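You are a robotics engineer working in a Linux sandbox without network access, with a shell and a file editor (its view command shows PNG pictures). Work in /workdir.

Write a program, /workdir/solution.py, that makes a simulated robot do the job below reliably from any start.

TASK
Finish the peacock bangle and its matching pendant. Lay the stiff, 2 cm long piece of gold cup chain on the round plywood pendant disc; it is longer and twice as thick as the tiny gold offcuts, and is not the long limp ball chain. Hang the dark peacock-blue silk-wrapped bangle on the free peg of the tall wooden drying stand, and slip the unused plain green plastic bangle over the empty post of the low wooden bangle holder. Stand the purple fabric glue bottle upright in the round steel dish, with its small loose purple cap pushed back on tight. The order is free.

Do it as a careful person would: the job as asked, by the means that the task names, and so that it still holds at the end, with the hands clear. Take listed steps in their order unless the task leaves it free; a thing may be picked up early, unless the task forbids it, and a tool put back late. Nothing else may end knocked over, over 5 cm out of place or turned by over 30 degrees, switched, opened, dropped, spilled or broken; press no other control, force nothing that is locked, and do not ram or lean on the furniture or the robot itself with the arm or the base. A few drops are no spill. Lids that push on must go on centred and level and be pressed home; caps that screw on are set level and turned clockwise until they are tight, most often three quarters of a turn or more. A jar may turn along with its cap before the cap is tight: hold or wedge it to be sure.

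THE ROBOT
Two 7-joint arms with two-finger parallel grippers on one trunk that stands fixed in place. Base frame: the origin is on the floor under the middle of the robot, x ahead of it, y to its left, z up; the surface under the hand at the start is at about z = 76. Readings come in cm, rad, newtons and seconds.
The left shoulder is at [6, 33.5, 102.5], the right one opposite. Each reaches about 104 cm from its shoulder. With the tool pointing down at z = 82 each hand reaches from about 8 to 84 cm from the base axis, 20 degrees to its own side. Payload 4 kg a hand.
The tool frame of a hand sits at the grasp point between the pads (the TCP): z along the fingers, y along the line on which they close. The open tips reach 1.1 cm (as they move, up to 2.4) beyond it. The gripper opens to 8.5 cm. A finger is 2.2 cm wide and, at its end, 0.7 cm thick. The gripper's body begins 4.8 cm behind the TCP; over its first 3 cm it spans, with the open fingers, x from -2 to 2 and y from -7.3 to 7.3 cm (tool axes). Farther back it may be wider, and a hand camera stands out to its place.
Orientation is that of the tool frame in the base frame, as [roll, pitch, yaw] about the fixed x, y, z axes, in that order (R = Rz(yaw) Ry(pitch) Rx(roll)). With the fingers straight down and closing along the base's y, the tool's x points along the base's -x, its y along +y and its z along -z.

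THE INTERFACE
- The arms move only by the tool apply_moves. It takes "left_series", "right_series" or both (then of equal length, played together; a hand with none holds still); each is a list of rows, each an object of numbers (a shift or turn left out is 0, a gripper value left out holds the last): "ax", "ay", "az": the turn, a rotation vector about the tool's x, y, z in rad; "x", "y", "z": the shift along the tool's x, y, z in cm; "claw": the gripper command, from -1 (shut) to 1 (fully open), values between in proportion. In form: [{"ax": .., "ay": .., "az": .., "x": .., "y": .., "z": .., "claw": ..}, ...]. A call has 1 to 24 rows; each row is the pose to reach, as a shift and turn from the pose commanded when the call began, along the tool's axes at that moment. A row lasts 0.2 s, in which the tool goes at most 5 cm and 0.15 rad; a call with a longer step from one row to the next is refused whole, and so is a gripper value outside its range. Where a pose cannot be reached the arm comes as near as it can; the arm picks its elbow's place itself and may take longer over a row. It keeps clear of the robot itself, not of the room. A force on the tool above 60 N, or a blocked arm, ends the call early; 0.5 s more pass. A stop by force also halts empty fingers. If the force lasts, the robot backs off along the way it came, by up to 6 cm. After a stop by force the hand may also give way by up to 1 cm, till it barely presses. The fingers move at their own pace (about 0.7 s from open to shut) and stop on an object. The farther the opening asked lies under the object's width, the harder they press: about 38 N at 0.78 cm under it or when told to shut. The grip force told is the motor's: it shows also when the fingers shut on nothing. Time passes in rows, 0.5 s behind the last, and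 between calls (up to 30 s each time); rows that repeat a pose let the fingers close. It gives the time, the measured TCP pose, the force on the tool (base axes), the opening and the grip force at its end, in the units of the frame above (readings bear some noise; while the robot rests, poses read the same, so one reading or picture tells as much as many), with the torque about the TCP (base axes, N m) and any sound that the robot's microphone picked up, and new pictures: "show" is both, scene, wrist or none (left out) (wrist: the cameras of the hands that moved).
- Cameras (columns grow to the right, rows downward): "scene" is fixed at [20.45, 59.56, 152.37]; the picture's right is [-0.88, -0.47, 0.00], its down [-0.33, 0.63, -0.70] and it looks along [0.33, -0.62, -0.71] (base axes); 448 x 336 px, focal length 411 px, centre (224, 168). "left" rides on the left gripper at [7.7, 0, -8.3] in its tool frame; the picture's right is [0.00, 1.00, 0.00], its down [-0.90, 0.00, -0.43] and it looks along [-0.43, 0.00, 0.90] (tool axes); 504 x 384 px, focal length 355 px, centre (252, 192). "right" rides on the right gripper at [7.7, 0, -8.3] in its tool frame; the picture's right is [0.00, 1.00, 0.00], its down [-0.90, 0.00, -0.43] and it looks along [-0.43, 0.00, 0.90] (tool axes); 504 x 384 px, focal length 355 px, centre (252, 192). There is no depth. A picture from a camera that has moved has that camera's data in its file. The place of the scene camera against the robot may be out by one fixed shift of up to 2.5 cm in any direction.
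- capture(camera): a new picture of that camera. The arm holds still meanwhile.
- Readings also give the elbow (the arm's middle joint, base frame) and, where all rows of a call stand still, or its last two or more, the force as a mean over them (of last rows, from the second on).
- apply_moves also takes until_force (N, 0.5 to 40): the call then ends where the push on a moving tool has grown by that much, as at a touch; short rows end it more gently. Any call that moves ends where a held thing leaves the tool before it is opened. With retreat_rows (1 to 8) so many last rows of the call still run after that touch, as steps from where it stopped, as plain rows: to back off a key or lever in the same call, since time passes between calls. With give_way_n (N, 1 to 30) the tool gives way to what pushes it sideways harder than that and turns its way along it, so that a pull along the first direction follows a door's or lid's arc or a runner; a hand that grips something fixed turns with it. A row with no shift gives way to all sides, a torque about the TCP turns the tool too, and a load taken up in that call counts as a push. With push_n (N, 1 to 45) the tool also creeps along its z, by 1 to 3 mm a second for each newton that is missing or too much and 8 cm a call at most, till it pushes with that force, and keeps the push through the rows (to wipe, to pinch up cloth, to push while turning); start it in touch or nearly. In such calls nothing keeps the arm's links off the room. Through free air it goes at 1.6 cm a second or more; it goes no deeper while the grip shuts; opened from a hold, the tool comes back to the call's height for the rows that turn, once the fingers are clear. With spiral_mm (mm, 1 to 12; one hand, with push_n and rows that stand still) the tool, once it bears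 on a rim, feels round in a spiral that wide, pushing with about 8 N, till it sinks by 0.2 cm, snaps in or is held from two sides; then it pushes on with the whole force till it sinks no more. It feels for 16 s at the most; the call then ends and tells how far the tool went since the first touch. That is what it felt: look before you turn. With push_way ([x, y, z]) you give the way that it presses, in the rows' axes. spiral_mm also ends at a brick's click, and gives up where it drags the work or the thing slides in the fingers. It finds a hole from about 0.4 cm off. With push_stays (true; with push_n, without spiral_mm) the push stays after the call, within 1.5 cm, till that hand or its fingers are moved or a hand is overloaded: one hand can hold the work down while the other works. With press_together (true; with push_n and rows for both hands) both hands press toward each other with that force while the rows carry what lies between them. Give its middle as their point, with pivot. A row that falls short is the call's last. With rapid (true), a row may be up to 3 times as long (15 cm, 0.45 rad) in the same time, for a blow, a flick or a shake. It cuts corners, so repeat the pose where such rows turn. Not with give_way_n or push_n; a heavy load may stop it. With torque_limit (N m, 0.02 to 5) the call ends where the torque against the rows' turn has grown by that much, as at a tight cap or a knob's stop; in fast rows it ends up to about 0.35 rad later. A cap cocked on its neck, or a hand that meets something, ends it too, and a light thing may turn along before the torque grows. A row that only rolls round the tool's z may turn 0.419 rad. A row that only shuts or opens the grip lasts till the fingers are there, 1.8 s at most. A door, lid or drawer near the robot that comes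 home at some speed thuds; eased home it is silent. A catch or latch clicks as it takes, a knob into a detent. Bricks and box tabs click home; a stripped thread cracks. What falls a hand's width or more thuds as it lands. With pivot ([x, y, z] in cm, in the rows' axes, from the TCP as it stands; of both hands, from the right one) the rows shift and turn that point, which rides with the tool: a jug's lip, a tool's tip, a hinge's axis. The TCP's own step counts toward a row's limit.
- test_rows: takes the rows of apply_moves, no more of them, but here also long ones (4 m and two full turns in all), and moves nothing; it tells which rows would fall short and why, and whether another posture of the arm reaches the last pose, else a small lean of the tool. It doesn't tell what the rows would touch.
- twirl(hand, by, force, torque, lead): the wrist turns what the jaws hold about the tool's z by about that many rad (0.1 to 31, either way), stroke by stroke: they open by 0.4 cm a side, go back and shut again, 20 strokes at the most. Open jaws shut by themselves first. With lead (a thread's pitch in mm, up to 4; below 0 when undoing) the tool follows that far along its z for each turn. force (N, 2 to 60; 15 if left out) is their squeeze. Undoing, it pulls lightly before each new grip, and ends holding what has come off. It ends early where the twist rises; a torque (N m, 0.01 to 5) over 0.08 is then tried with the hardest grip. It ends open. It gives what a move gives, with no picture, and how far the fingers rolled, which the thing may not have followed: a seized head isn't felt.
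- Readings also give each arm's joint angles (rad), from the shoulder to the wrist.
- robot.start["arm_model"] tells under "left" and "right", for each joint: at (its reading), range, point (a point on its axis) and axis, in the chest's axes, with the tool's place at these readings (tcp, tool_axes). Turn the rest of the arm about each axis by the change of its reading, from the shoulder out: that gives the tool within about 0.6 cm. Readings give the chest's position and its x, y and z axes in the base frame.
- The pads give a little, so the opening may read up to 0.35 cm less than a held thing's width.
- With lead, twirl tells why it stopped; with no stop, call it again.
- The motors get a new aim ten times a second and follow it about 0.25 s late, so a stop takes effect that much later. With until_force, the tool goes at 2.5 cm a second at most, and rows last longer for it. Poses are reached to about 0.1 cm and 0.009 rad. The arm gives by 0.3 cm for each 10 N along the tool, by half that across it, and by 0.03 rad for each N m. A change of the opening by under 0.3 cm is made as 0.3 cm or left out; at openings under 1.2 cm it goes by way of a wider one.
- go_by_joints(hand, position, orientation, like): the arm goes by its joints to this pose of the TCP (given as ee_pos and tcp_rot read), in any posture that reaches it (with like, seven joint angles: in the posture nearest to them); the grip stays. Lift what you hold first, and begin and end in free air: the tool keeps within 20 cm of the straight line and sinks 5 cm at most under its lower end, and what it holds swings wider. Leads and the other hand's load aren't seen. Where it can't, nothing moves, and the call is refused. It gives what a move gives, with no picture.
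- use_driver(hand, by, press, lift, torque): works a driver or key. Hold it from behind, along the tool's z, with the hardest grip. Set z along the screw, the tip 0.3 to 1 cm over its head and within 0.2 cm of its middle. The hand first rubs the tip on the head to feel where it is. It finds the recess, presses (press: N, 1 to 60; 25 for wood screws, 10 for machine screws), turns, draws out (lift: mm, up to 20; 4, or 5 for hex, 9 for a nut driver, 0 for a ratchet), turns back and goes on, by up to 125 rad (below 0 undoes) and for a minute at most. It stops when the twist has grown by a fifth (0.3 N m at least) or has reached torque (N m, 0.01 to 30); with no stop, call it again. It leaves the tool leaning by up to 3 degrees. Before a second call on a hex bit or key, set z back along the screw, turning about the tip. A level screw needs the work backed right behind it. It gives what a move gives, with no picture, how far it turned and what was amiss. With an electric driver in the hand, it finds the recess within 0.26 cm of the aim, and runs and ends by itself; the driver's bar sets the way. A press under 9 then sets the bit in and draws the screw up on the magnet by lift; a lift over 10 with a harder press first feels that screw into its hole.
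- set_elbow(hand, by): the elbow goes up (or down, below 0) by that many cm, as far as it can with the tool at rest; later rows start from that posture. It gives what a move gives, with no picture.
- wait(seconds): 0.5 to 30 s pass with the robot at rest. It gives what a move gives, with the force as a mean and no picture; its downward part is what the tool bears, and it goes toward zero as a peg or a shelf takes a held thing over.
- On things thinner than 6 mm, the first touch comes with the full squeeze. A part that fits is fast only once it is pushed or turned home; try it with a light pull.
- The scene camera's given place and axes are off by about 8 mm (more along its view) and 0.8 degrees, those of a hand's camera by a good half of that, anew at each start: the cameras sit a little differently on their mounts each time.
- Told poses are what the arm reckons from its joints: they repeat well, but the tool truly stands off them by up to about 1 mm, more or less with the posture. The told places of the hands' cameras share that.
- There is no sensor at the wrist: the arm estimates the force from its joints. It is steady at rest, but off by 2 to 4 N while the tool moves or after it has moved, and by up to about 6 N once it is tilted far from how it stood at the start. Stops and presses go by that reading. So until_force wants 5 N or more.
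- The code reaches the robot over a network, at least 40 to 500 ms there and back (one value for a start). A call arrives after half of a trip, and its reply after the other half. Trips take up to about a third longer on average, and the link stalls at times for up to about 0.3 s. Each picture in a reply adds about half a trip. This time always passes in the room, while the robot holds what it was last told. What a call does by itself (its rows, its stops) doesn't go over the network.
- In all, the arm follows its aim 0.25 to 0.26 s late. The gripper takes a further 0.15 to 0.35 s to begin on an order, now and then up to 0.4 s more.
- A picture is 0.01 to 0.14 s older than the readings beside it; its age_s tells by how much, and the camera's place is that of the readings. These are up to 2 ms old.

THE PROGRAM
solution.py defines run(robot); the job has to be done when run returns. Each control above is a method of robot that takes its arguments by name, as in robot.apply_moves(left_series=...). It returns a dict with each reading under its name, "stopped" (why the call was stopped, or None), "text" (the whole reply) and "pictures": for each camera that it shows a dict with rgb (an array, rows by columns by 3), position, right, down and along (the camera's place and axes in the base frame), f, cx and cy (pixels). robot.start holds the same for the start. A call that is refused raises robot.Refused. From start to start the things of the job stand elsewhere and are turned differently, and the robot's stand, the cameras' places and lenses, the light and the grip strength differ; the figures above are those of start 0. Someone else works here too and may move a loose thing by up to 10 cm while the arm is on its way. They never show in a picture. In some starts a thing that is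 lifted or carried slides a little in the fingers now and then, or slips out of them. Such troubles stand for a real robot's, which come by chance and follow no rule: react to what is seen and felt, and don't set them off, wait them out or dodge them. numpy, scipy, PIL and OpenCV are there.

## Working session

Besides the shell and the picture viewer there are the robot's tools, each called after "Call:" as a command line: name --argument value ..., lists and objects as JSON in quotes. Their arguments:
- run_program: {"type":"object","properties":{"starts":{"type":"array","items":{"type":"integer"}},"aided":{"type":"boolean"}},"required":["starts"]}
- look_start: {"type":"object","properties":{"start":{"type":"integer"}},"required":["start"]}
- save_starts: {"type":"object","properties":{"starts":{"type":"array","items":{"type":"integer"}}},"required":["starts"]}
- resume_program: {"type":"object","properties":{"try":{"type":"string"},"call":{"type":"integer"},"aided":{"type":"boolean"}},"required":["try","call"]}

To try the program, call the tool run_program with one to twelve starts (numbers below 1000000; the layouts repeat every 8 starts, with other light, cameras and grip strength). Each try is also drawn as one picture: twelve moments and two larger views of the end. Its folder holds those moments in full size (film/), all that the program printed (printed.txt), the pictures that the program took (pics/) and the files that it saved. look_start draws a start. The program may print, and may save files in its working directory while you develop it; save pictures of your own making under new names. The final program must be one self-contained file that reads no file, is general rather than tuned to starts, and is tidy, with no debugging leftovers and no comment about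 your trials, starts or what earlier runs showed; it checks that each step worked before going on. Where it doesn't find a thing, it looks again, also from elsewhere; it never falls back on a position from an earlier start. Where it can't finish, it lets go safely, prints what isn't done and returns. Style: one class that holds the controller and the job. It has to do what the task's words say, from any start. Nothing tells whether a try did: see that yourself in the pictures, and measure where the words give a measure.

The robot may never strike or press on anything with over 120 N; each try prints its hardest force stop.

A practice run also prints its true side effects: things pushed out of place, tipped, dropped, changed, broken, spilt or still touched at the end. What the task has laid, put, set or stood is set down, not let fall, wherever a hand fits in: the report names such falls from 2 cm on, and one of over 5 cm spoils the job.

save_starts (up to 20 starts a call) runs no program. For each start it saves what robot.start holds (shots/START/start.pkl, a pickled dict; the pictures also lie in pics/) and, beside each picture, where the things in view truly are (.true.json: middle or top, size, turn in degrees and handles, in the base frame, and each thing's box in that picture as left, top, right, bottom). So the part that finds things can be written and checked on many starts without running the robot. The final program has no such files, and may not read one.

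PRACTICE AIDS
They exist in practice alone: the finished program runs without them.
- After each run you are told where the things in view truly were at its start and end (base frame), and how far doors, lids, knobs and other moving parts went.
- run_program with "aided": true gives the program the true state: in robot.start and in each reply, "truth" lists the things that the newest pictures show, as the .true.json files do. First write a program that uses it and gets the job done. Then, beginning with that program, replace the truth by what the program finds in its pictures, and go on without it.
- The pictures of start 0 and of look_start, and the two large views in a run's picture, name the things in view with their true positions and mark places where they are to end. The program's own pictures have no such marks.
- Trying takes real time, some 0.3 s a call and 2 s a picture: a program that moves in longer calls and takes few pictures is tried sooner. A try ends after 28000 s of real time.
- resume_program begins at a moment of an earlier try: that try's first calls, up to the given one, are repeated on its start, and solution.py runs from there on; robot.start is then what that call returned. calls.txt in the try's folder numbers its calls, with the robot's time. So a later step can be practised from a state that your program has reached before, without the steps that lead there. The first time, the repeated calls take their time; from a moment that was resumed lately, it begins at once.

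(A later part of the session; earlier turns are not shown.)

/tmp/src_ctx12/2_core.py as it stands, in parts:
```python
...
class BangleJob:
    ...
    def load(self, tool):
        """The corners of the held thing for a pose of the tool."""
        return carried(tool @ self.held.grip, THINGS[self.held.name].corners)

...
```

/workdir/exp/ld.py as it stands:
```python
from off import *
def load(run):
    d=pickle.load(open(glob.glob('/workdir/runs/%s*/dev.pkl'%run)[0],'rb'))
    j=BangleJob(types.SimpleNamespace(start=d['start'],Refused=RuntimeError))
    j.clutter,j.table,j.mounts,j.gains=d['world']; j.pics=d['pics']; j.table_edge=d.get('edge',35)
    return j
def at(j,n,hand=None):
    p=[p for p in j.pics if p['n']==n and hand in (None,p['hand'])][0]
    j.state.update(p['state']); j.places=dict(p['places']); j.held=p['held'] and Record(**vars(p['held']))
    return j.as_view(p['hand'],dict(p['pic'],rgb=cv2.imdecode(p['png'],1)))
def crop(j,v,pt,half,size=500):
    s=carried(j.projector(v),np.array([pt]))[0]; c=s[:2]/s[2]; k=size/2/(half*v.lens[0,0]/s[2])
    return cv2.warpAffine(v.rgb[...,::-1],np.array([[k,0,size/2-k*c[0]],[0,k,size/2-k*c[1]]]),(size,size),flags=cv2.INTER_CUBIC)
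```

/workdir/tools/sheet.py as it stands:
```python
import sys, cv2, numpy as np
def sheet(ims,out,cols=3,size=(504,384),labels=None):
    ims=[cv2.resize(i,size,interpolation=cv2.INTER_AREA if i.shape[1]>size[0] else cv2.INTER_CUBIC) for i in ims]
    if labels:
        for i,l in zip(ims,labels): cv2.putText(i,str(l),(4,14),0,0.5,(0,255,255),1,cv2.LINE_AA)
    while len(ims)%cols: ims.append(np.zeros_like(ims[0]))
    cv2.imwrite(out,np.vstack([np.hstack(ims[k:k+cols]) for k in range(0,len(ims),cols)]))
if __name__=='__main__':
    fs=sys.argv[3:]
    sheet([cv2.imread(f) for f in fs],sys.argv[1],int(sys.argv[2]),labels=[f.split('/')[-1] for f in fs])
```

Call:
run_program --starts '[106,107,108,109,110,111,112,113,114,115,116,117]'

```text
start 106: the program ran to its end; ended at 969 s after 487 calls; force stops 0; side effects: none; picture: runs/071_start106/film.png
truly, at the start (base frame, cm): gold cup chain middle [47.8, -2.8, 76.2], turned 99.0 degrees; plywood pendant disc middle [45.4, 12.5, 76.1], turned -112.0 degrees; peacock silk bangle middle [80.1, 14.2, 76.6], turned -90.0 degrees; drying peg top [55.0, -30.5, 92.7], turned -90.0 degrees; plastic bangle middle [78.5, -5.4, 76.6], turned -90.0 degrees; front bangle post top [52.4, 31.0, 77.4], turned -90.0 degrees; fabric glue bottle middle [73.2, 0.3, 77.9], turned 94.0 degrees; steel dish middle [96.0, -11.2, 77.6], turned 163.0 degrees; beaded silk bangle middle [53.2, -19.5, 89.7], turned -90.0 degrees; beaded silk bangle middle [55.6, -19.5, 89.7], turned -90.0 degrees; beaded silk bangle middle [58.0, -19.5, 89.7], turned -90.0 degrees; plastic bangle middle [61.5, 31.1, 82.9], turned -18.0 degrees; plastic bangle middle [61.7, 30.8, 81.7], turned -36.0 degrees; drying stand middle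 [56.0, -25.0, 84.7], turned -90.0 degrees; plastic bangle middle [61.6, 31.0, 80.5], turned -54.0 degrees; bangle holder middle [57.0, 31.0, 80.6], turned -90.0 degrees
truly, at the end (base frame, cm): gold cup chain middle [45.3, 12.5, 76.5], turned 150.0 degrees; plywood pendant disc middle [45.4, 12.5, 76.1], turned -112.0 degrees; peacock silk bangle middle [54.6, -30.5, 89.7], turned -88.0 degrees; drying peg top [55.0, -30.5, 92.7], turned -90.0 degrees; plastic bangle middle [52.2, 30.9, 78.0], turned -15.0 degrees; front bangle post top [52.4, 31.0, 77.4], turned -90.0 degrees; fabric glue bottle middle [96.0, -11.2, 84.0], turned 75.0 degrees; steel dish middle [96.0, -11.2, 77.6], turned 163.0 degrees; plastic bangle middle [61.5, 31.0, 82.9], turned -18.0 degrees; silk strand middle [68.7, 45.1, 76.1]; plastic bangle middle [61.6, 30.8, 81.7], turned -36.0 degrees; plastic bangle middle [61.5, 31.0, 80.5], turned -54.0 degrees
truly, parts that move: glue gun switch slides from 0 (shut) to 8 (open) mm: 0 at the start, 0 to 0 on the way, 0 at the end; tweezer leg turns from 0 (shut) to 5 (open) degrees: -0 at the start, -0 to -0 on the way, -0 at the end
glue cap: the left hand was stopped: stopped in row 5 (left hand): the held thing left the tool; the commanded pose is now the measured one
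glue cap: the glue bottle slipped out of the fingers
glue cap: the glue bottle slipped out of the fingers
glue cap: the glue bottle slipped out of the fingers
green bangle: a thread had to be laid aside first
The job is done.

start 107: the program ran to its end; ended at 830 s after 407 calls; force stops 0; side effects: none; picture: runs/071_start107/film.png
truly, at the start (base frame, cm): gold cup chain middle [36.8, 11.5, 76.2], turned 170.0 degrees; plywood pendant disc middle [47.7, 13.9, 76.1], turned 153.0 degrees; peacock silk bangle middle [75.1, 14.2, 76.6], turned -90.0 degrees; drying peg top [50.0, -30.5, 92.7], turned -90.0 degrees; plastic bangle middle [73.6, -5.4, 76.6], turned -90.0 degrees; front bangle post top [47.4, 31.0, 77.4], turned -90.0 degrees; fabric glue bottle middle [68.2, 0.3, 77.9], turned 94.0 degrees; steel dish middle [91.4, -18.2, 77.6], turned 161.0 degrees; beaded silk bangle middle [48.2, -19.5, 89.7], turned -90.0 degrees; beaded silk bangle middle [50.6, -19.5, 89.7], turned -90.0 degrees; beaded silk bangle middle [53.0, -19.5, 89.7], turned -90.0 degrees; drying stand middle [51.0, -25.0, 84.7], turned -90.0 degrees; plastic bangle middle [56.5, 31.1, 82.9], turned -18.0 degrees; glue cap middle [52.0, 1.0, 77.5], turned -90.0 degrees; plastic bangle middle [56.7, 30.9, 81.7], turned -36.0 degrees; plastic bangle middle [56.6, 31.1, 80.5], turned -54.0 degrees
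truly, at the end (base frame, cm): gold cup chain middle [47.7, 13.8, 76.5], turned 165.0 degrees; plywood pendant disc middle [47.7, 13.9, 76.1], turned 153.0 degrees; peacock silk bangle middle [49.8, -30.5, 89.7], turned -86.0 degrees; drying peg top [50.0, -30.5, 92.7], turned -90.0 degrees; plastic bangle middle [47.2, 31.0, 78.0], turned -39.0 degrees; front bangle post top [47.4, 31.0, 77.4], turned -90.0 degrees; fabric glue bottle middle [91.7, -18.8, 84.0], turned 63.0 degrees; steel dish middle [91.4, -18.2, 77.6], turned 161.0 degrees; glue gun switch middle [73.0, -62.1, 79.1], slid to 0.0 (shut 0.0, open 0.8); silk strand middle [63.7, 45.1, 76.1]; plastic bangle middle [56.5, 31.1, 82.9], turned -18.0 degrees; plastic bangle middle [56.6, 30.9, 81.7], turned -36.0 degrees; glue gun trigger middle [75.0, -58.8, 77.6], turned to -0.0 degrees (shut 0.0, open 22.0); hot glue gun middle [73.9, -57.6, 77.6], turned -90.0 degrees; silicone mat middle [74.0, -59.0, 76.2], turned -90.0 degrees; plastic bangle middle [56.5, 31.1, 80.5], turned -54.0 degrees
truly, parts that move: tweezer leg turns from 0 (shut) to 5 (open) degrees: -0 at the start, -0 to -0 on the way, -0 at the end; red stone drawer slides from 0 (shut) to 105 (open) mm: 0 at the start, 0 to 0 on the way, 0 at the end; glue gun trigger turns from 0 (shut) to 22 (open) degrees: -0 at the start, -0 to -0 on the way, -0 at the end; glue gun switch slides from 0 (shut) to 8 (open) mm: 0 at the start, 0 to 0 on the way, 0 at the end
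glue cap: the glue bottle slipped out of the fingers
green bangle: the green bangle slipped out of the fingers
cup chain: the cup chain slipped out of the fingers
The job is done.

start 108: the program ran to its end; ended at 743 s after 348 calls; force stops 0; side effects: none; picture: runs/071_start108/film.png
truly, at the start (base frame, cm): gold cup chain middle [66.4, 5.7, 76.2], turned 51.0 degrees; plywood pendant disc middle [42.3, 8.9, 76.1], turned -38.0 degrees; peacock silk bangle middle [70.1, 14.2, 76.6], turned -90.0 degrees; drying peg top [45.0, -30.5, 92.7], turned -90.0 degrees; plastic bangle middle [68.6, -5.4, 76.6], turned -90.0 degrees; front bangle post top [42.4, 31.0, 77.4], turned -90.0 degrees; fabric glue bottle middle [63.2, 0.3, 77.9], turned 94.0 degrees; steel dish middle [81.4, -12.5, 77.6], turned -84.0 degrees; beaded silk bangle middle [43.2, -19.5, 89.7], turned -90.0 degrees; beaded silk bangle middle [45.6, -19.5, 89.7], turned -90.0 degrees; beaded silk bangle middle [48.0, -19.5, 89.7], turned -90.0 degrees; drying stand middle [46.0, -25.0, 84.7], turned -90.0 degrees; plastic bangle middle [51.5, 31.1, 82.9], turned -18.0 degrees; plastic bangle middle [51.7, 30.9, 81.7], turned -36.0 degrees; plastic bangle middle [51.6, 31.1, 80.5], turned -54.0 degrees; plastic bangle middle [51.4, 30.8, 79.3], turned -72.0 degrees
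truly, at the end (base frame, cm): gold cup chain middle [42.3, 8.8, 76.5], turned -30.0 degrees; plywood pendant disc middle [42.3, 8.9, 76.1], turned -38.0 degrees; peacock silk bangle middle [44.7, -30.6, 89.7], turned -91.0 degrees; drying peg top [45.0, -30.5, 92.7], turned -90.0 degrees; plastic bangle middle [42.2, 31.0, 78.0], turned -20.0 degrees; front bangle post top [42.3, 31.0, 77.4], turned -90.0 degrees; fabric glue bottle middle [81.3, -12.8, 84.0], turned -135.0 degrees; steel dish middle [81.4, -12.5, 77.6], turned -84.0 degrees; glue gun switch middle [68.0, -62.1, 79.1], slid to 0.0 (shut 0.0, open 0.8); glue gun trigger middle [70.0, -58.8, 77.6], turned to -0.0 degrees (shut 0.0, open 22.0); silk strand middle [58.7, 45.1, 76.1]; hot glue gun middle [68.9, -57.6, 77.6], turned -90.0 degrees; silicone mat middle [69.0, -59.0, 76.2], turned -90.0 degrees; plastic bangle middle [51.3, 31.1, 82.8], turned -18.0 degrees; kitchen scale middle [68.5, 72.5, 76.9], turned -90.0 degrees; glue stick middle [73.0, -65.0, 77.6], slid to 0.0 (shut 0.0, open 5.5)
truly, parts that move: tweezer leg turns from 0 (shut) to 5 (open) degrees: -0 at the start, -0 to -0 on the way, -0 at the end; red stone drawer slides from 0 (shut) to 105 (open) mm: 0 at the start, 0 to 0 on the way, 0 at the end; gold trim drawer slides from 0 (shut) to 105 (open) mm: 0 at the start, 0 to 0 on the way, 0 at the end; glue gun trigger turns from 0 (shut) to 22 (open) degrees: -0 at the start, -0 to -0 on the way, -0 at the end; glue gun switch slides from 0 (shut) to 8 (open) mm: 0 at the start, 0 to 0 on the way, 0 at the end; glue stick slides from 0 (shut) to 55 (open) mm: 0 at the start, 0 to 0 on the way, 0 at the end
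green bangle: a thread had to be laid aside first
The job is done.

start 109: the program ran to its end; ended at 664 s after 346 calls; force stops 0; side effects: none; picture: runs/071_start109/film.png
truly, at the start (base frame, cm): gold cup chain middle [76.3, 29.7, 76.2], turned 6.0 degrees; plywood pendant disc middle [50.1, 22.2, 76.1], turned -3.0 degrees; peacock silk bangle middle [80.1, 19.2, 76.6], turned -90.0 degrees; drying peg top [55.0, -25.5, 92.7], turned -90.0 degrees; plastic bangle middle [78.5, -0.4, 76.6], turned -90.0 degrees; front bangle post top [52.4, 36.0, 77.4], turned -90.0 degrees; fabric glue bottle middle [73.2, 5.3, 77.9], turned 94.0 degrees; steel dish middle [93.2, -8.5, 77.6], turned -83.0 degrees; beaded silk bangle middle [53.2, -14.5, 89.7], turned -90.0 degrees; beaded silk bangle middle [55.6, -14.5, 89.7], turned -90.0 degrees; beaded silk bangle middle [58.0, -14.5, 89.7], turned -90.0 degrees; plastic bangle middle [61.5, 36.1, 82.9], turned -18.0 degrees; plastic bangle middle [61.7, 35.8, 81.7], turned -36.0 degrees; plastic bangle middle [61.6, 36.0, 80.5], turned -54.0 degrees; bangle holder middle [57.0, 36.0, 80.6], turned -90.0 degrees; plastic bangle middle [61.4, 35.8, 79.3], turned -72.0 degrees
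truly, at the end (base frame, cm): gold cup chain middle [50.1, 22.3, 76.5], turned 0.0 degrees; plywood pendant disc middle [50.1, 22.3, 76.1], turned -3.0 degrees; peacock silk bangle middle [54.7, -25.5, 89.7], turned -91.0 degrees; drying peg top [55.0, -25.5, 92.7], turned -90.0 degrees; plastic bangle middle [52.3, 36.0, 78.0], turned -15.0 degrees; front bangle post top [52.4, 36.0, 77.4], turned -90.0 degrees; fabric glue bottle middle [93.2, -8.6, 84.0], turned -120.0 degrees; steel dish middle [93.2, -8.5, 77.6], turned -83.0 degrees; plastic bangle middle [61.4, 36.0, 82.9], turned -18.0 degrees; plastic bangle middle [61.6, 35.8, 81.7], turned -36.0 degrees; plastic bangle middle [61.5, 36.0, 80.5], turned -54.0 degrees; plastic bangle middle [61.4, 35.8, 79.3], turned -72.0 degrees; bangle holder middle [57.0, 36.0, 80.6], turned -90.0 degrees; plastic bangle middle [61.6, 36.0, 78.1], turned -90.0 degrees
truly, parts that move: tweezer leg turns from 0 (shut) to 5 (open) degrees: -0 at the start, -0 to -0 on the way, -0 at the end; glue gun switch slides from 0 (shut) to 8 (open) mm: 0 at the start, 0 to 0 on the way, 0 at the end
green bangle: a thread had to be laid aside first
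The job is done.

start 110: the program ran to its end; ended at 703 s after 394 calls; force stops 0; side effects: none; picture: runs/071_start110/film.png
truly, at the start (base frame, cm): gold cup chain middle [48.1, -6.2, 76.2], turned -139.0 degrees; plywood pendant disc middle [53.5, 7.3, 76.1], turned -8.0 degrees; peacock silk bangle middle [80.1, 9.2, 76.6], turned -90.0 degrees; drying peg top [55.0, -35.5, 92.7], turned -90.0 degrees; plastic bangle middle [78.5, -10.4, 76.6], turned -90.0 degrees; front bangle post top [52.4, 26.0, 77.4], turned -90.0 degrees; fabric glue bottle middle [73.2, -4.7, 77.9], turned 94.0 degrees; steel dish middle [92.3, -22.5, 77.6], turned -47.0 degrees; beaded silk bangle middle [53.2, -24.5, 89.7], turned -90.0 degrees; beaded silk bangle middle [55.6, -24.5, 89.7], turned -90.0 degrees; beaded silk bangle middle [58.0, -24.5, 89.7], turned -90.0 degrees; drying stand middle [56.0, -30.0, 84.7], turned -90.0 degrees; plastic bangle middle [61.5, 26.1, 82.9], turned -18.0 degrees; plastic bangle middle [61.7, 25.8, 81.7], turned -36.0 degrees; glue cap middle [57.0, -4.0, 77.5], turned -90.0 degrees; plastic bangle middle [61.6, 26.0, 80.5], turned -54.0 degrees
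truly, at the end (base frame, cm): gold cup chain middle [53.4, 7.5, 76.5], turned -135.0 degrees; plywood pendant disc middle [53.4, 7.4, 76.1], turned -9.0 degrees; peacock silk bangle middle [54.5, -35.4, 89.7], turned -89.0 degrees; drying peg top [55.0, -35.5, 92.7], turned -90.0 degrees; plastic bangle middle [52.1, 25.9, 78.0], turned -72.0 degrees; front bangle post top [52.4, 26.0, 77.4], turned -90.0 degrees; fabric glue bottle middle [92.2, -22.4, 84.0], turned 91.0 degrees; steel dish middle [92.3, -22.5, 77.6], turned -47.0 degrees; beaded silk bangle middle [53.2, -24.5, 89.7], turned -90.0 degrees; beaded silk bangle middle [55.6, -24.5, 89.7], turned -90.0 degrees; beaded silk bangle middle [58.0, -24.5, 89.7], turned -90.0 degrees; drying stand middle [56.0, -30.0, 84.7], turned -90.0 degrees
truly, parts that move: tweezer leg turns from 0 (shut) to 5 (open) degrees: -0 at the start, -0 to -0 on the way, -0 at the end; glue gun switch slides from 0 (shut) to 8 (open) mm: 0 at the start, 0 to 0 on the way, 0 at the end
glue cap: the right hand was stopped: stopped in row 4 (right hand): the held thing left the tool; the commanded pose is now the measured one
cup chain: the cup chain slipped out of the fingers
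The job is done.

start 111: the program ran to its end; ended at 651 s after 373 calls; force stops 0; side effects: none; picture: runs/071_start111/film.png
truly, at the start (base frame, cm): gold cup chain middle [40.8, 18.7, 76.2], turned -19.0 degrees; plywood pendant disc middle [32.8, 7.4, 76.1], turned 166.0 degrees; peacock silk bangle middle [70.1, 14.2, 76.6], turned -90.0 degrees; drying peg top [45.0, -30.5, 92.7], turned -90.0 degrees; plastic bangle middle [68.5, -5.4, 76.6], turned -90.0 degrees; front bangle post top [42.4, 31.0, 77.4], turned -90.0 degrees; fabric glue bottle middle [63.2, 0.3, 77.9], turned 94.0 degrees; steel dish middle [85.5, -13.6, 77.6], turned -102.0 degrees; plastic bangle middle [51.5, 31.1, 82.9], turned -18.0 degrees; plastic bangle middle [51.7, 30.8, 81.7], turned -36.0 degrees; beaded silk bangle middle [43.2, -19.5, 89.7], turned -90.0 degrees; beaded silk bangle middle [45.6, -19.5, 89.7], turned -90.0 degrees; plastic bangle middle [51.6, 31.0, 80.5], turned -54.0 degrees; beaded silk bangle middle [48.0, -19.5, 89.7], turned -90.0 degrees; plastic bangle middle [51.4, 30.8, 79.3], turned -72.0 degrees; plastic bangle middle [51.6, 31.0, 78.1], turned -90.0 degrees
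truly, at the end (base frame, cm): gold cup chain middle [32.8, 7.3, 76.5], turned -45.0 degrees; plywood pendant disc middle [32.8, 7.3, 76.1], turned 166.0 degrees; peacock silk bangle middle [44.5, -30.5, 89.7], turned -92.0 degrees; drying peg top [45.0, -30.5, 92.7], turned -90.0 degrees; plastic bangle middle [42.1, 31.0, 78.0], turned -15.0 degrees; front bangle post top [42.3, 31.0, 77.4], turned -90.0 degrees; glue gun switch middle [68.0, -62.1, 79.1], slid to 0.0 (shut 0.0, open 0.8); glue gun trigger middle [70.0, -58.8, 77.6], turned to -0.0 degrees (shut 0.0, open 22.0); silk strand middle [58.7, 45.1, 76.1]; hot glue gun middle [68.9, -57.6, 77.6], turned -90.0 degrees; silicone mat middle [69.0, -59.0, 76.2], turned -90.0 degrees; plastic bangle middle [51.4, 31.0, 82.8], turned -18.0 degrees; kitchen scale middle [68.5, 72.5, 76.9], turned -90.0 degrees; glue stick middle [73.0, -65.0, 77.6], slid to 0.0 (shut 0.0, open 5.5); plastic bangle middle [51.5, 30.8, 81.6], turned -36.0 degrees; silk strand middle [65.0, 42.9, 76.1]
truly, parts that move: tweezer leg turns from 0 (shut) to 5 (open) degrees: -0 at the start, -0 to -0 on the way, -0 at the end; red stone drawer slides from 0 (shut) to 105 (open) mm: 0 at the start, 0 to 0 on the way, 0 at the end; gold trim drawer slides from 0 (shut) to 105 (open) mm: 0 at the start, 0 to 0 on the way, 0 at the end; glue gun switch slides from 0 (shut) to 8 (open) mm: 0 at the start, 0 to 0 on the way, 0 at the end; glue gun trigger turns from 0 (shut) to 22 (open) degrees: -0 at the start, -0 to -0 on the way, -0 at the end; glue stick slides from 0 (shut) to 55 (open) mm: 0 at the start, 0 to 0 on the way, 0 at the end
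glue cap: the glue cap slipped out of the fingers
green bangle: a thread had to be laid aside first
The job is done.

start 112: the program ran to its end; ended at 808 s after 451 calls; force stops 0; side effects: none; picture: runs/071_start112/film.png
truly, at the start (base frame, cm): gold cup chain middle [38.6, -6.3, 76.2], turned -48.0 degrees; plywood pendant disc middle [38.7, 14.1, 76.1], turned 116.0 degrees; peacock silk bangle middle [75.1, 9.2, 76.6], turned -90.0 degrees; drying peg top [50.0, -35.5, 92.7], turned -90.0 degrees; plastic bangle middle [73.5, -10.4, 76.6], turned -90.0 degrees; front bangle post top [47.4, 26.0, 77.4], turned -90.0 degrees; fabric glue bottle middle [68.2, -4.7, 77.9], turned 94.0 degrees; steel dish middle [91.0, -20.3, 77.6], turned 58.0 degrees; beaded silk bangle middle [48.2, -24.5, 89.7], turned -90.0 degrees; beaded silk bangle middle [50.6, -24.5, 89.7], turned -90.0 degrees; beaded silk bangle middle [53.0, -24.5, 89.7], turned -90.0 degrees; plastic bangle middle [56.5, 26.1, 82.9], turned -18.0 degrees; plastic bangle middle [56.7, 25.8, 81.7], turned -36.0 degrees; glue cap middle [52.0, -4.0, 77.5], turned -90.0 degrees; plastic bangle middle [56.6, 26.0, 80.5], turned -54.0 degrees; plastic bangle middle [56.4, 25.8, 79.3], turned -72.0 degrees
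truly, at the end (base frame, cm): gold cup chain middle [38.7, 14.0, 76.5], turned -30.0 degrees; plywood pendant disc middle [38.7, 14.0, 76.1], turned 116.0 degrees; peacock silk bangle middle [49.7, -35.3, 89.7], turned -88.0 degrees; drying peg top [50.0, -35.5, 92.7], turned -90.0 degrees; plastic bangle middle [47.1, 25.9, 78.0], turned -45.0 degrees; front bangle post top [47.3, 25.9, 77.5], turned -90.0 degrees; fabric glue bottle middle [91.1, -20.1, 84.0], turned -60.0 degrees; steel dish middle [91.0, -20.3, 77.6], turned 58.0 degrees; beaded silk bangle middle [50.6, -24.5, 89.7], turned -90.0 degrees; beaded silk bangle middle [48.2, -24.5, 89.7], turned -90.0 degrees; beaded silk bangle middle [53.0, -24.5, 89.7], turned -90.0 degrees; glue gun trigger middle [75.0, -63.8, 77.6], turned to -0.0 degrees (shut 0.0, open 22.0); kitchen scale middle [73.5, 67.5, 76.9], turned -90.0 degrees; silk strand middle [63.7, 40.1, 76.1]; silicone mat middle [74.0, -64.0, 76.2], turned -90.0 degrees; hot glue gun middle [73.9, -62.6, 77.6], turned -90.0 degrees
truly, parts that move: glue gun trigger turns from 0 (shut) to 22 (open) degrees: -0 at the start, -0 to -0 on the way, -0 at the end; tweezer leg turns from 0 (shut) to 5 (open) degrees: -0 at the start, -0 to -0 on the way, -0 at the end; red stone drawer slides from 0 (shut) to 105 (open) mm: 0 at the start, 0 to 0 on the way, 0 at the end
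glue cap: the glue bottle has slid in the fingers
glue bottle: the glue bottle has slid in the fingers
glue bottle: the glue bottle has slid in the fingers
green bangle: a thread had to be laid aside first
cup chain: the cup chain is not where it was
The job is done.

start 113: the program ran to its end; ended at 662 s after 355 calls; force stops 0; side effects: none; picture: runs/071_start113/film.png
truly, at the start (base frame, cm): gold cup chain middle [68.7, 22.1, 76.2], turned 163.0 degrees; plywood pendant disc middle [45.3, 21.4, 76.1], turned -78.0 degrees; peacock silk bangle middle [75.1, 19.2, 76.6], turned -90.0 degrees; drying peg top [50.0, -25.5, 92.7], turned -90.0 degrees; plastic bangle middle [73.5, -0.4, 76.6], turned -90.0 degrees; front bangle post top [47.4, 36.0, 77.4], turned -90.0 degrees; fabric glue bottle middle [68.2, 5.3, 77.9], turned 94.0 degrees; steel dish middle [87.7, -12.9, 77.6], turned 57.0 degrees; beaded silk bangle middle [48.2, -14.5, 89.7], turned -90.0 degrees; beaded silk bangle middle [50.6, -14.5, 89.7], turned -90.0 degrees; beaded silk bangle middle [53.0, -14.5, 89.7], turned -90.0 degrees; plastic bangle middle [56.5, 36.1, 82.9], turned -18.0 degrees; plastic bangle middle [56.7, 35.8, 81.7], turned -36.0 degrees; plastic bangle middle [56.6, 36.0, 80.5], turned -54.0 degrees; plastic bangle middle [56.4, 35.8, 79.3], turned -72.0 degrees; plastic bangle middle [56.6, 36.0, 78.1], turned -90.0 degrees
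truly, at the end (base frame, cm): gold cup chain middle [45.4, 21.5, 76.5], turned 165.0 degrees; plywood pendant disc middle [45.3, 21.4, 76.1], turned -78.0 degrees; peacock silk bangle middle [50.0, -25.5, 89.7], turned -90.0 degrees; drying peg top [50.0, -25.5, 92.7], turned -90.0 degrees; plastic bangle middle [47.1, 35.9, 78.0], turned -19.0 degrees; front bangle post top [47.4, 36.0, 77.4], turned -90.0 degrees; fabric glue bottle middle [87.8, -13.2, 84.0], turned -135.0 degrees; steel dish middle [87.7, -12.9, 77.6], turned 57.0 degrees; plastic bangle middle [56.5, 36.0, 82.9], turned -18.0 degrees; plastic bangle middle [56.7, 35.8, 81.7], turned -36.0 degrees; silk strand middle [63.7, 50.1, 76.1]; plastic bangle middle [56.6, 36.0, 80.5], turned -54.0 degrees; glue gun switch middle [73.0, -57.1, 79.1], slid to 0.0 (shut 0.0, open 0.8); plastic bangle middle [56.4, 35.8, 79.3], turned -72.0 degrees; plastic bangle middle [56.6, 36.0, 78.1], turned -90.0 degrees; bangle holder middle [52.0, 36.0, 80.6], turned -90.0 degrees
truly, parts that move: glue gun trigger turns from 0 (shut) to 22 (open) degrees: -0 at the start, -0 to -0 on the way, -0 at the end; tweezer leg turns from 0 (shut) to 5 (open) degrees: -0 at the start, -0 to -0 on the way, -0 at the end; red stone drawer slides from 0 (shut) to 105 (open) mm: 0 at the start, 0 to 0 on the way, 0 at the end; gold trim drawer slides from 0 (shut) to 105 (open) mm: 0 at the start, 0 to 0 on the way, 0 at the end; glue gun switch slides from 0 (shut) to 8 (open) mm: 0 at the start, 0 to 0 on the way, 0 at the end
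green bangle: a thread had to be laid aside first
cup chain: the cup chain slipped out of the fingers
The job is done.

start 114: the program ran to its end; ended at 649 s after 366 calls; force stops 0; side effects: none; picture: runs/071_start114/film.png
truly, at the start (base frame, cm): gold cup chain middle [47.8, -2.8, 76.2], turned 99.0 degrees; plywood pendant disc middle [45.4, 12.5, 76.1], turned -112.0 degrees; peacock silk bangle middle [80.1, 14.2, 76.6], turned -90.0 degrees; drying peg top [55.0, -30.5, 92.7], turned -90.0 degrees; plastic bangle middle [78.5, -5.4, 76.6], turned -90.0 degrees; front bangle post top [52.4, 31.0, 77.4], turned -90.0 degrees; fabric glue bottle middle [73.2, 0.3, 77.9], turned 94.0 degrees; steel dish middle [96.0, -11.2, 77.6], turned 163.0 degrees; beaded silk bangle middle [53.2, -19.5, 89.7], turned -90.0 degrees; beaded silk bangle middle [55.6, -19.5, 89.7], turned -90.0 degrees; beaded silk bangle middle [58.0, -19.5, 89.7], turned -90.0 degrees; glue cap middle [57.0, 1.0, 77.5], turned -90.0 degrees; plastic bangle middle [61.5, 31.1, 82.9], turned -18.0 degrees; drying stand middle [56.0, -25.0, 84.7], turned -90.0 degrees; plastic bangle middle [61.7, 30.8, 81.7], turned -36.0 degrees; plastic bangle middle [61.6, 31.0, 80.5], turned -54.0 degrees
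truly, at the end (base frame, cm): gold cup chain middle [45.4, 12.4, 76.5], turned 135.0 degrees; plywood pendant disc middle [45.4, 12.4, 76.1], turned -112.0 degrees; peacock silk bangle middle [54.6, -30.5, 89.7], turned -89.0 degrees; drying peg top [55.0, -30.5, 92.7], turned -90.0 degrees; plastic bangle middle [52.2, 30.9, 78.0], turned 2.0 degrees; front bangle post top [52.4, 30.9, 77.4], turned -91.0 degrees; fabric glue bottle middle [96.0, -11.2, 84.0], turned -90.0 degrees; steel dish middle [96.0, -11.2, 77.6], turned 163.0 degrees; plastic bangle middle [61.4, 30.9, 82.9], turned -19.0 degrees; silk strand middle [68.7, 45.1, 76.1]; plastic bangle middle [61.6, 30.6, 81.7], turned -37.0 degrees; plastic bangle middle [61.5, 30.8, 80.5], turned -55.0 degrees
truly, parts that move: tweezer leg turns from 0 (shut) to 5 (open) degrees: -0 at the start, -0 to -0 on the way, -0 at the end
green bangle: a thread had to be laid aside first
green bangle: the green bangle has moved
The job is done.

start 115: the program ran to its end; ended at 936 s after 466 calls; force stops 0; side effects: none; picture: runs/071_start115/film.png
truly, at the start (base frame, cm): plywood pendant disc middle [47.7, 13.9, 76.1], turned 152.0 degrees; peacock silk bangle middle [75.1, 14.2, 76.6], turned -90.0 degrees; drying peg top [50.0, -30.5, 92.7], turned -90.0 degrees; plastic bangle middle [73.5, -5.4, 76.6], turned -90.0 degrees; front bangle post top [47.4, 31.0, 77.4], turned -90.0 degrees; fabric glue bottle middle [68.2, 0.3, 77.9], turned 94.0 degrees; steel dish middle [91.4, -18.2, 77.6], turned 161.0 degrees; beaded silk bangle middle [48.2, -19.5, 89.7], turned -90.0 degrees; beaded silk bangle middle [50.6, -19.5, 89.7], turned -90.0 degrees; plastic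 bangle middle [56.5, 31.1, 82.9], turned -18.0 degrees; beaded silk bangle middle [53.0, -19.5, 89.7], turned -90.0 degrees; plastic bangle middle [56.7, 30.8, 81.7], turned -36.0 degrees; plastic bangle middle [56.6, 31.0, 80.5], turned -54.0 degrees; plastic bangle middle [56.4, 30.8, 79.3], turned -72.0 degrees; bangle holder middle [52.0, 31.0, 80.6], turned -90.0 degrees; plastic bangle middle [56.6, 31.0, 78.1], turned -90.0 degrees
truly, at the end (base frame, cm): gold cup chain middle [47.8, 13.9, 76.5], turned -135.0 degrees; plywood pendant disc middle [47.8, 13.8, 76.1], turned 152.0 degrees; peacock silk bangle middle [49.7, -30.5, 89.7], turned 90.0 degrees; drying peg top [50.0, -30.5, 92.7], turned -90.0 degrees; plastic bangle middle [47.3, 30.8, 78.0], turned -15.0 degrees; front bangle post top [47.4, 30.8, 77.4], turned -89.0 degrees; fabric glue bottle middle [91.6, -18.5, 84.0], turned -135.0 degrees; steel dish middle [91.4, -18.2, 77.6], turned 161.0 degrees; glue gun switch middle [73.0, -62.1, 79.1], slid to 0.0 (shut 0.0, open 0.8); silk strand middle [63.7, 45.1, 76.1]; plastic bangle middle [56.4, 31.0, 82.9], turned -18.0 degrees; glue gun trigger middle [75.0, -58.8, 77.6], turned to -0.0 degrees (shut 0.0, open 22.0); plastic bangle middle [56.6, 30.8, 81.7], turned -36.0 degrees; hot glue gun middle [73.9, -57.6, 77.6], turned -90.0 degrees; silicone mat middle [74.0, -59.0, 76.2], turned -90.0 degrees; plastic bangle middle [56.5, 31.0, 80.5], turned -53.0 degrees
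truly, parts that move: tweezer leg turns from 0 (shut) to 5 (open) degrees: -0 at the start, -0 to -0 on the way, -0 at the end; glue gun trigger turns from 0 (shut) to 22 (open) degrees: -0 at the start, -0 to -0 on the way, -0 at the end; red stone drawer slides from 0 (shut) to 105 (open) mm: 0 at the start, 0 to 0 on the way, 0 at the end; gold trim drawer slides from 0 (shut) to 105 (open) mm: 0 at the start, 0 to 0 on the way, 0 at the end; glue gun switch slides from 0 (shut) to 8 (open) mm: 0 at the start, 0 to 0 on the way, 0 at the end
glue cap: the glue cap slipped out of the fingers
green bangle: a thread had to be laid aside first
cup chain: the cup chain slipped out of the fingers
cup chain: the cup chain is not where it was
The job is done.

start 116: the program ran to its end; ended at 715 s after 351 calls; force stops 0; side effects: none; picture: runs/071_start116/film.png
truly, at the start (base frame, cm): gold cup chain middle [66.4, 5.7, 76.2], turned 51.0 degrees; plywood pendant disc middle [42.3, 8.9, 76.1], turned -38.0 degrees; peacock silk bangle middle [70.1, 14.2, 76.6], turned -90.0 degrees; drying peg top [45.0, -30.5, 92.7], turned -90.0 degrees; plastic bangle middle [68.5, -5.4, 76.6], turned -90.0 degrees; front bangle post top [42.4, 31.0, 77.4], turned -90.0 degrees; fabric glue bottle middle [63.2, 0.3, 77.9], turned 94.0 degrees; steel dish middle [81.4, -12.5, 77.6], turned -84.0 degrees; beaded silk bangle middle [48.0, -19.5, 89.7], turned -90.0 degrees; beaded silk bangle middle [45.6, -19.5, 89.7], turned -90.0 degrees; beaded silk bangle middle [43.2, -19.5, 89.7], turned -90.0 degrees; drying stand middle [46.0, -25.0, 84.7], turned -90.0 degrees; round stone middle [62.7, -29.3, 76.5], turned -14.0 degrees; round stone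 middle [63.2, -30.9, 76.5], turned 57.0 degrees; white stone strip middle [64.0, -28.0, 76.5], turned 59.0 degrees; tweezer leg middle [62.3, -20.0, 76.4], turned to -0.0 degrees (shut 0.0, open 5.0)
truly, at the end (base frame, cm): gold cup chain middle [42.4, 9.0, 76.5], turned -30.0 degrees; plywood pendant disc middle [42.3, 8.9, 76.1], turned -38.0 degrees; peacock silk bangle middle [44.6, -30.4, 89.7], turned -91.0 degrees; drying peg top [45.0, -30.5, 92.7], turned -90.0 degrees; plastic bangle middle [42.2, 30.9, 78.0], turned -15.0 degrees; front bangle post top [42.4, 31.0, 77.4], turned -90.0 degrees; fabric glue bottle middle [81.4, -12.6, 84.0], turned -120.0 degrees; steel dish middle [81.4, -12.5, 77.6], turned -84.0 degrees; glue gun switch middle [68.0, -62.1, 79.1], slid to 0.0 (shut 0.0, open 0.8); silk strand middle [58.7, 45.0, 76.1]; glue gun trigger middle [70.0, -58.8, 77.6], turned to -0.0 degrees (shut 0.0, open 22.0); hot glue gun middle [68.9, -57.6, 77.6], turned -90.0 degrees; silicone mat middle [69.0, -59.0, 76.2], turned -90.0 degrees; plastic bangle middle [51.4, 31.0, 82.9], turned -18.0 degrees; kitchen scale middle [68.5, 72.5, 76.9], turned -90.0 degrees; glue stick middle [73.0, -65.0, 77.6], slid to 0.0 (shut 0.0, open 5.5)
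truly, parts that move: tweezer leg turns from 0 (shut) to 5 (open) degrees: -0 at the start, -0 to -0 on the way, -0 at the end; glue gun trigger turns from 0 (shut) to 22 (open) degrees: -0 at the start, -0 to -0 on the way, -0 at the end; red stone drawer slides from 0 (shut) to 105 (open) mm: 0 at the start, 0 to 0 on the way, 0 at the end; gold trim drawer slides from 0 (shut) to 105 (open) mm: 0 at the start, 0 to 0 on the way, 0 at the end; glue gun switch slides from 0 (shut) to 8 (open) mm: 0 at the start, 0 to 0 on the way, 0 at the end; glue stick slides from 0 (shut) to 55 (open) mm: 0 at the start, 0 to 0 on the way, 0 at the end
green bangle: a thread had to be laid aside first
The job is done.

start 117: the program ran to its end; ended at 1097 s after 564 calls; force stops 0; side effects: thread wisp was pushed out of place; picture: runs/071_start117/film.png
truly, at the start (base frame, cm): gold cup chain middle [76.3, 29.7, 76.2], turned 6.0 degrees; plywood pendant disc middle [50.1, 22.2, 76.1], turned -3.0 degrees; peacock silk bangle middle [80.1, 19.2, 76.6], turned -90.0 degrees; drying peg top [55.0, -25.5, 92.7], turned -90.0 degrees; plastic bangle middle [78.6, -0.4, 76.6], turned -90.0 degrees; front bangle post top [52.4, 36.0, 77.4], turned -90.0 degrees; fabric glue bottle middle [73.2, 5.3, 77.9], turned 94.0 degrees; steel dish middle [93.2, -8.5, 77.6], turned -83.0 degrees; beaded silk bangle middle [53.2, -14.5, 89.7], turned -90.0 degrees; beaded silk bangle middle [55.6, -14.5, 89.7], turned -90.0 degrees; beaded silk bangle middle [58.0, -14.5, 89.7], turned -90.0 degrees; plastic bangle middle [61.5, 36.1, 82.9], turned -18.0 degrees; plastic bangle middle [61.7, 35.9, 81.7], turned -36.0 degrees; plastic bangle middle [61.6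, 36.1, 80.5], turned -54.0 degrees; plastic bangle middle [61.4, 35.8, 79.3], turned -72.0 degrees; bangle holder middle [57.0, 36.0, 80.6], turned -90.0 degrees
truly, at the end (base frame, cm): gold cup chain middle [50.2, 22.3, 76.5], turned 0.0 degrees; plywood pendant disc middle [50.1, 22.3, 76.1], turned -3.0 degrees; peacock silk bangle middle [54.6, -25.4, 89.7], turned -89.0 degrees; drying peg top [55.0, -25.5, 92.7], turned -90.0 degrees; plastic bangle middle [52.2, 35.8, 78.0], turned -14.0 degrees; front bangle post top [52.4, 36.0, 77.4], turned -90.0 degrees; fabric glue bottle middle [93.2, -8.5, 84.0], turned -180.0 degrees; steel dish middle [93.2, -8.5, 77.6], turned -83.0 degrees; plastic bangle middle [61.5, 36.0, 82.9], turned -18.0 degrees; plastic bangle middle [61.6, 35.8, 81.7], turned -36.0 degrees; plastic bangle middle [61.5, 36.0, 80.5], turned -54.0 degrees; plastic bangle middle [61.4, 35.8, 79.3], turned -72.0 degrees; bangle holder middle [57.0, 36.0, 80.6], turned -90.0 degrees; plastic bangle middle [61.6, 36.0, 78.1], turned -90.0 degrees
truly, parts that move: tweezer leg turns from 0 (shut) to 5 (open) degrees: -0 at the start, -0 to -0 on the way, -0 at the end; red stone drawer slides from 0 (shut) to 105 (open) mm: 0 at the start, 0 to 0 on the way, 0 at the end; glue gun switch slides from 0 (shut) to 8 (open) mm: 0 at the start, 0 to 0 on the way, 0 at the end
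green bangle: a thread had to be laid aside first
green bangle: a thread had to be laid aside first
green bangle: a thread had to be laid aside first
green bangle: a thread had to be laid aside first
green bangle: a thread had to be laid aside first
green bangle: a thread had to be laid aside first
green bangle: a thread hangs on it
green bangle: a thread hangs on it
green bangle: a thread hangs on it
The job is done.
```

```bash
cd /workdir && cp solution.py /tmp/solution_071.py && ls runs/071_start117/pics | grep png | tr '\n' ' '; echo; cat exp/q7.py; cat exp/x18.py; cat tools/xv.sh
```

```text
000_left.png 000_right.png 000_scene.png 013_left.png 018_left.png 023_left.png 027_left.png 031_left.png 035_left.png 039_left.png 043_left.png 050_right.png 055_right.png 060_right.png 064_right.png 068_right.png 072_right.png 076_right.png 080_right.png 090_left.png 094_left.png 100_left.png 102_left.png 104_left.png 106_left.png 109_left.png 111_left.png 113_left.png 115_left.png 118_left.png 120_left.png 131_left.png 136_left.png 139_left.png 149_right.png 152_right.png 160_right.png 168_left.png 169_right.png 171_left.png 172_right.png 177_left.png 178_right.png 191_left.png 192_right.png 210_right.png 213_right.png 219_right.png 221_right.png 223_right.png 225_right.png 227_right.png 229_right.png 231_right.png 233_right.png 235_right.png 242_left.png 243_right.png 247_left.png 248_right.png 253_left.png 254_right.png 268_right.png 295_right.png 321_right.png 347_right.png 372_right.png 398_right.png 423_right.png 426_right.png 431_right.png 439_right.png 443_right.png 446_right.png 451_right.png 455_right.png 459_right.png 467_right.png 470_right.png 473_right.png 479_right.png 482_right.png 486_right.png 498_left.png 501_left.png 517_left.png 518_right.png 522_left.png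 523_right.png 528_left.png 529_right.png 538_left.png 541_left.png 549_left.png 554_left.png 558_left.png 565_right.png 570_right.png 574_right.png 578_right.png 581_right.png 587_right.png 590_right.png 597_right.png 601_right.png 605_right.png 610_right.png 616_right.png 
from ld import *
import re
ims=[]
for run in sys.argv[1:]:
    j=load(run); L=open(glob.glob('/workdir/runs/%s*/log.txt'%run)[0]).read().split('\n')
    ns=[];pick=False
    for l in L:
        if '== pick green' in l: pick=True
        elif pick and 'FIT green' in l: ns.append(int(l.split()[0])); pick=False
    for n in ns[:int(os.environ.get('K',9))]:
        v=at(j,n); j.confirm('green',[v]); w=j.thread_end(v); P=j.places['green']
        top=j.pale_streaks(v,[(3.18,0.55)],GREEN)[0]
        im=crop(j,v,P[:3,3],6,380); im=np.clip(im*1.5,0,255).astype(np.uint8)
        cv2.putText(im,'%s %d %s %.2f'%(run[-2:],n,'-' if w is None else '%.0f'%np.degrees(np.arctan2(w[1],w[0])),top.max()),(5,20),0,0.6,(0,255,255),2); ims.append(im)
sheet(ims,4)


def run(robot):
    import glob
    for path in sorted(glob.glob('/workdir/runs/06[06]_*/dev.pkl')):
        s = pickle.load(open(path, 'rb'))['start']
        if np.allclose(s['pictures']['left']['position'], robot.start['pictures']['left']['position'], atol=0.02) and abs(s['pictures']['left']['f'] - robot.start['pictures']['left']['f']) < 0.01: break
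    else: raise SystemExit('unknown start')
    RUN = path.split('/')[-2]; d = pickle.load(open(path, 'rb'))
    n = [p['n'] for p in d['pics'] if 'bottle' in p['places']][0]
    j = revive(robot, RUN, n); j.n = 0; j.capped = True
    j.clutter = j.clutter[abs(j.clutter[:, 2] - j.table - 0.2) > 1e-3]
    FORCE = VARIANT.get(int(RUN[-2:]))
    ims = []
    def snap(v, tag):
        s = carried(j.projector(v), np.array([c0]))[0]; p = s[:2] / s[2]; k = 125 / (6.5 * v.lens[0, 0] / s[2])
        im = cv2.warpAffine(v.rgb[..., ::-1], np.array([[k, 0, 125 - k * p[0]], [0, k, 125 - k * p[1]]]), (250, 250), flags=cv2.INTER_AREA)
        im = np.clip(im * 1.5, 0, 255).astype(np.uint8); cv2.putText(im, RUN[-2:] + ' ' + tag, (3, 16), 0, 0.55, (0, 255, 255), 2); ims.append(im)
    c0 = j.places['green'][:3, 3] + 3.4 * turn(UP * 157 * DEGREE)[:, 0]
    true_end = j.thread_end
    def thread_end(v):
        w = true_end(v)
        tr = j.state.get('truth'); tr = tr if isinstance(tr, list) else list(tr.values())
        j.note('TRUTH', [t for t in tr if 'wisp' in str(t)])
        if FORCE and not j.plucked and w is not None: w = turn(UP * FORCE * DEGREE)[:, 0]
        snap(v, '-' if w is None else '%.0f' % np.degrees(np.arctan2(w[1], w[0]))); return w
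    j.thread_end = thread_end
    try:
        plan = j.plan('bottle', j.free_spots('bottle', upright=True)[0]); h = plan.hand
        j.park(OTHER[h]); j.set_opening(h, 6); j.travel(h, drawn_back(plan.grasp, 5)); j.move(h, [plan.grasp]); j.set_opening(h, 0)
        T = j.tool(h); by = np.array([0, 7, 0])
        j.move(h, [shifted(T, 0.5 * UP), shifted(T, by + 0.5 * UP), shifted(T, by + 0.1 * UP)]); j.set_opening(h, 6); j.move(h, [drawn_back(j.tool(h), 9)])
        j.places['bottle'] = shifted(j.places['bottle'], by)
        for _ in range(8):
            if not j.held:
                j.attempt('find', j.find, 'green'); j.attempt('green', j.take, 'green')
        h = j.held.hand; T = j.tool(h)
        j.set_down(); snap(j.capture(h), 'end')
    finally:
        ims += [np.zeros_like(ims[0])] * (6 - len(ims))
        cv2.imwrite('/workdir/view/p%s.png' % RUN[-2:], np.hstack(ims[:5] + ims[-1:] if len(ims) > 6 else ims))
#!/bin/bash
cd /workdir; ./build.sh dev >/dev/null; echo "VARIANT = $2" >> solution.py; cat src/resume.py exp/$1.py >> solution.py
```

View /workdir/runs/071_start117/film.png

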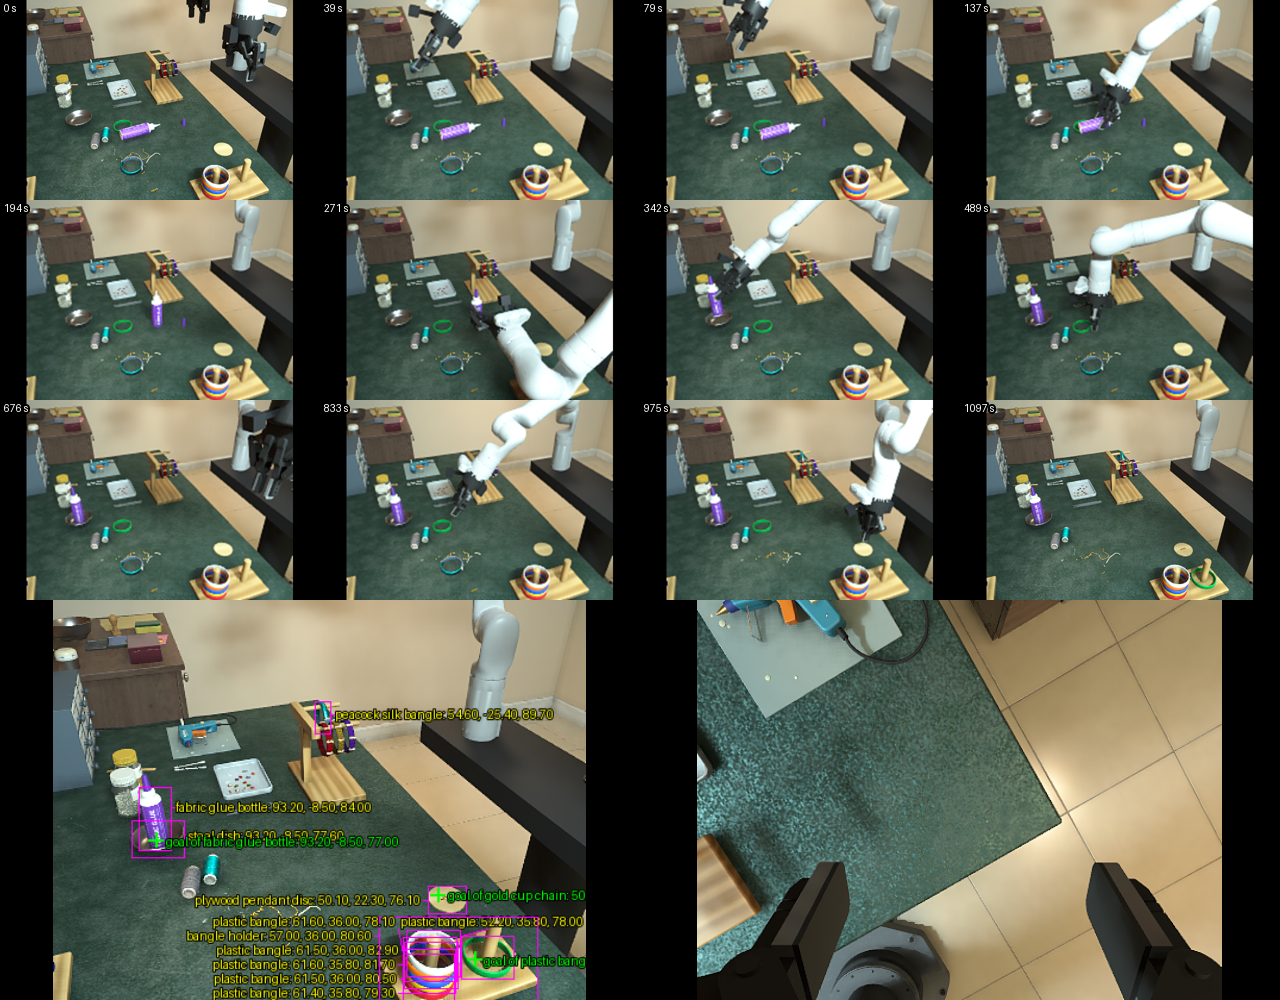

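```bash
cd /workdir && cat > tools/wz.py <<'EOF'
"""wz.py RUN x y half pic... : zoomed crops round a table point from a run's saved pictures"""
import sys, glob, json, cv2, numpy as np
sys.path.insert(0,'/workdir/tools')
from sheet import sheet
d=glob.glob(f'/workdir/runs/{sys.argv[1]}*')[0]; P=np.array([float(sys.argv[2]),float(sys.argv[3]),76.6]); half=float(sys.argv[4])
ims=[];labs=[]
for n in sys.argv[5:]:
    f=glob.glob(f'{d}/pics/{n}_*.png')[0]; j=json.load(open(f[:-3]+'json')); im=cv2.imread(f)
    R=np.array([j['right'],j['down'],j['along']]); q=R@(P-np.array(j['position']))
    F=j.get('f') or j.get('focal'); p=q[:2]/q[2]*F+[j['cx'],j['cy']]; k=240/(half*F/q[2])
    c=cv2.warpAffine(im,np.array([[k,0,240-k*p[0]],[0,k,240-k*p[1]]]),(480,480),flags=cv2.INTER_CUBIC)
    ims.append(np.clip(c*1.5,0,255).astype(np.uint8)); labs.append(f.split('/')[-1])
sheet(ims,'/workdir/view/a.png',4,(480,480),labs)
EOF
cat runs/071_start117/pics/268_right.json | tr -d '\n ' | cut -c1-400; python3 tools/wz.py 071_start117 77 0.3 6.5 268 295 321 347 372 398 423 426 431 439 467 473
```

```text
{"position":[75.34,-2.18,96.8],"right":[0.496,-0.8684,-0.0019],"down":[-0.8562,-0.4887,-0.1674],"along":[0.1445,0.0847,-0.9858],"f":355.4,"cx":252.0,"cy":192.0,"age_s":0.048}
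```

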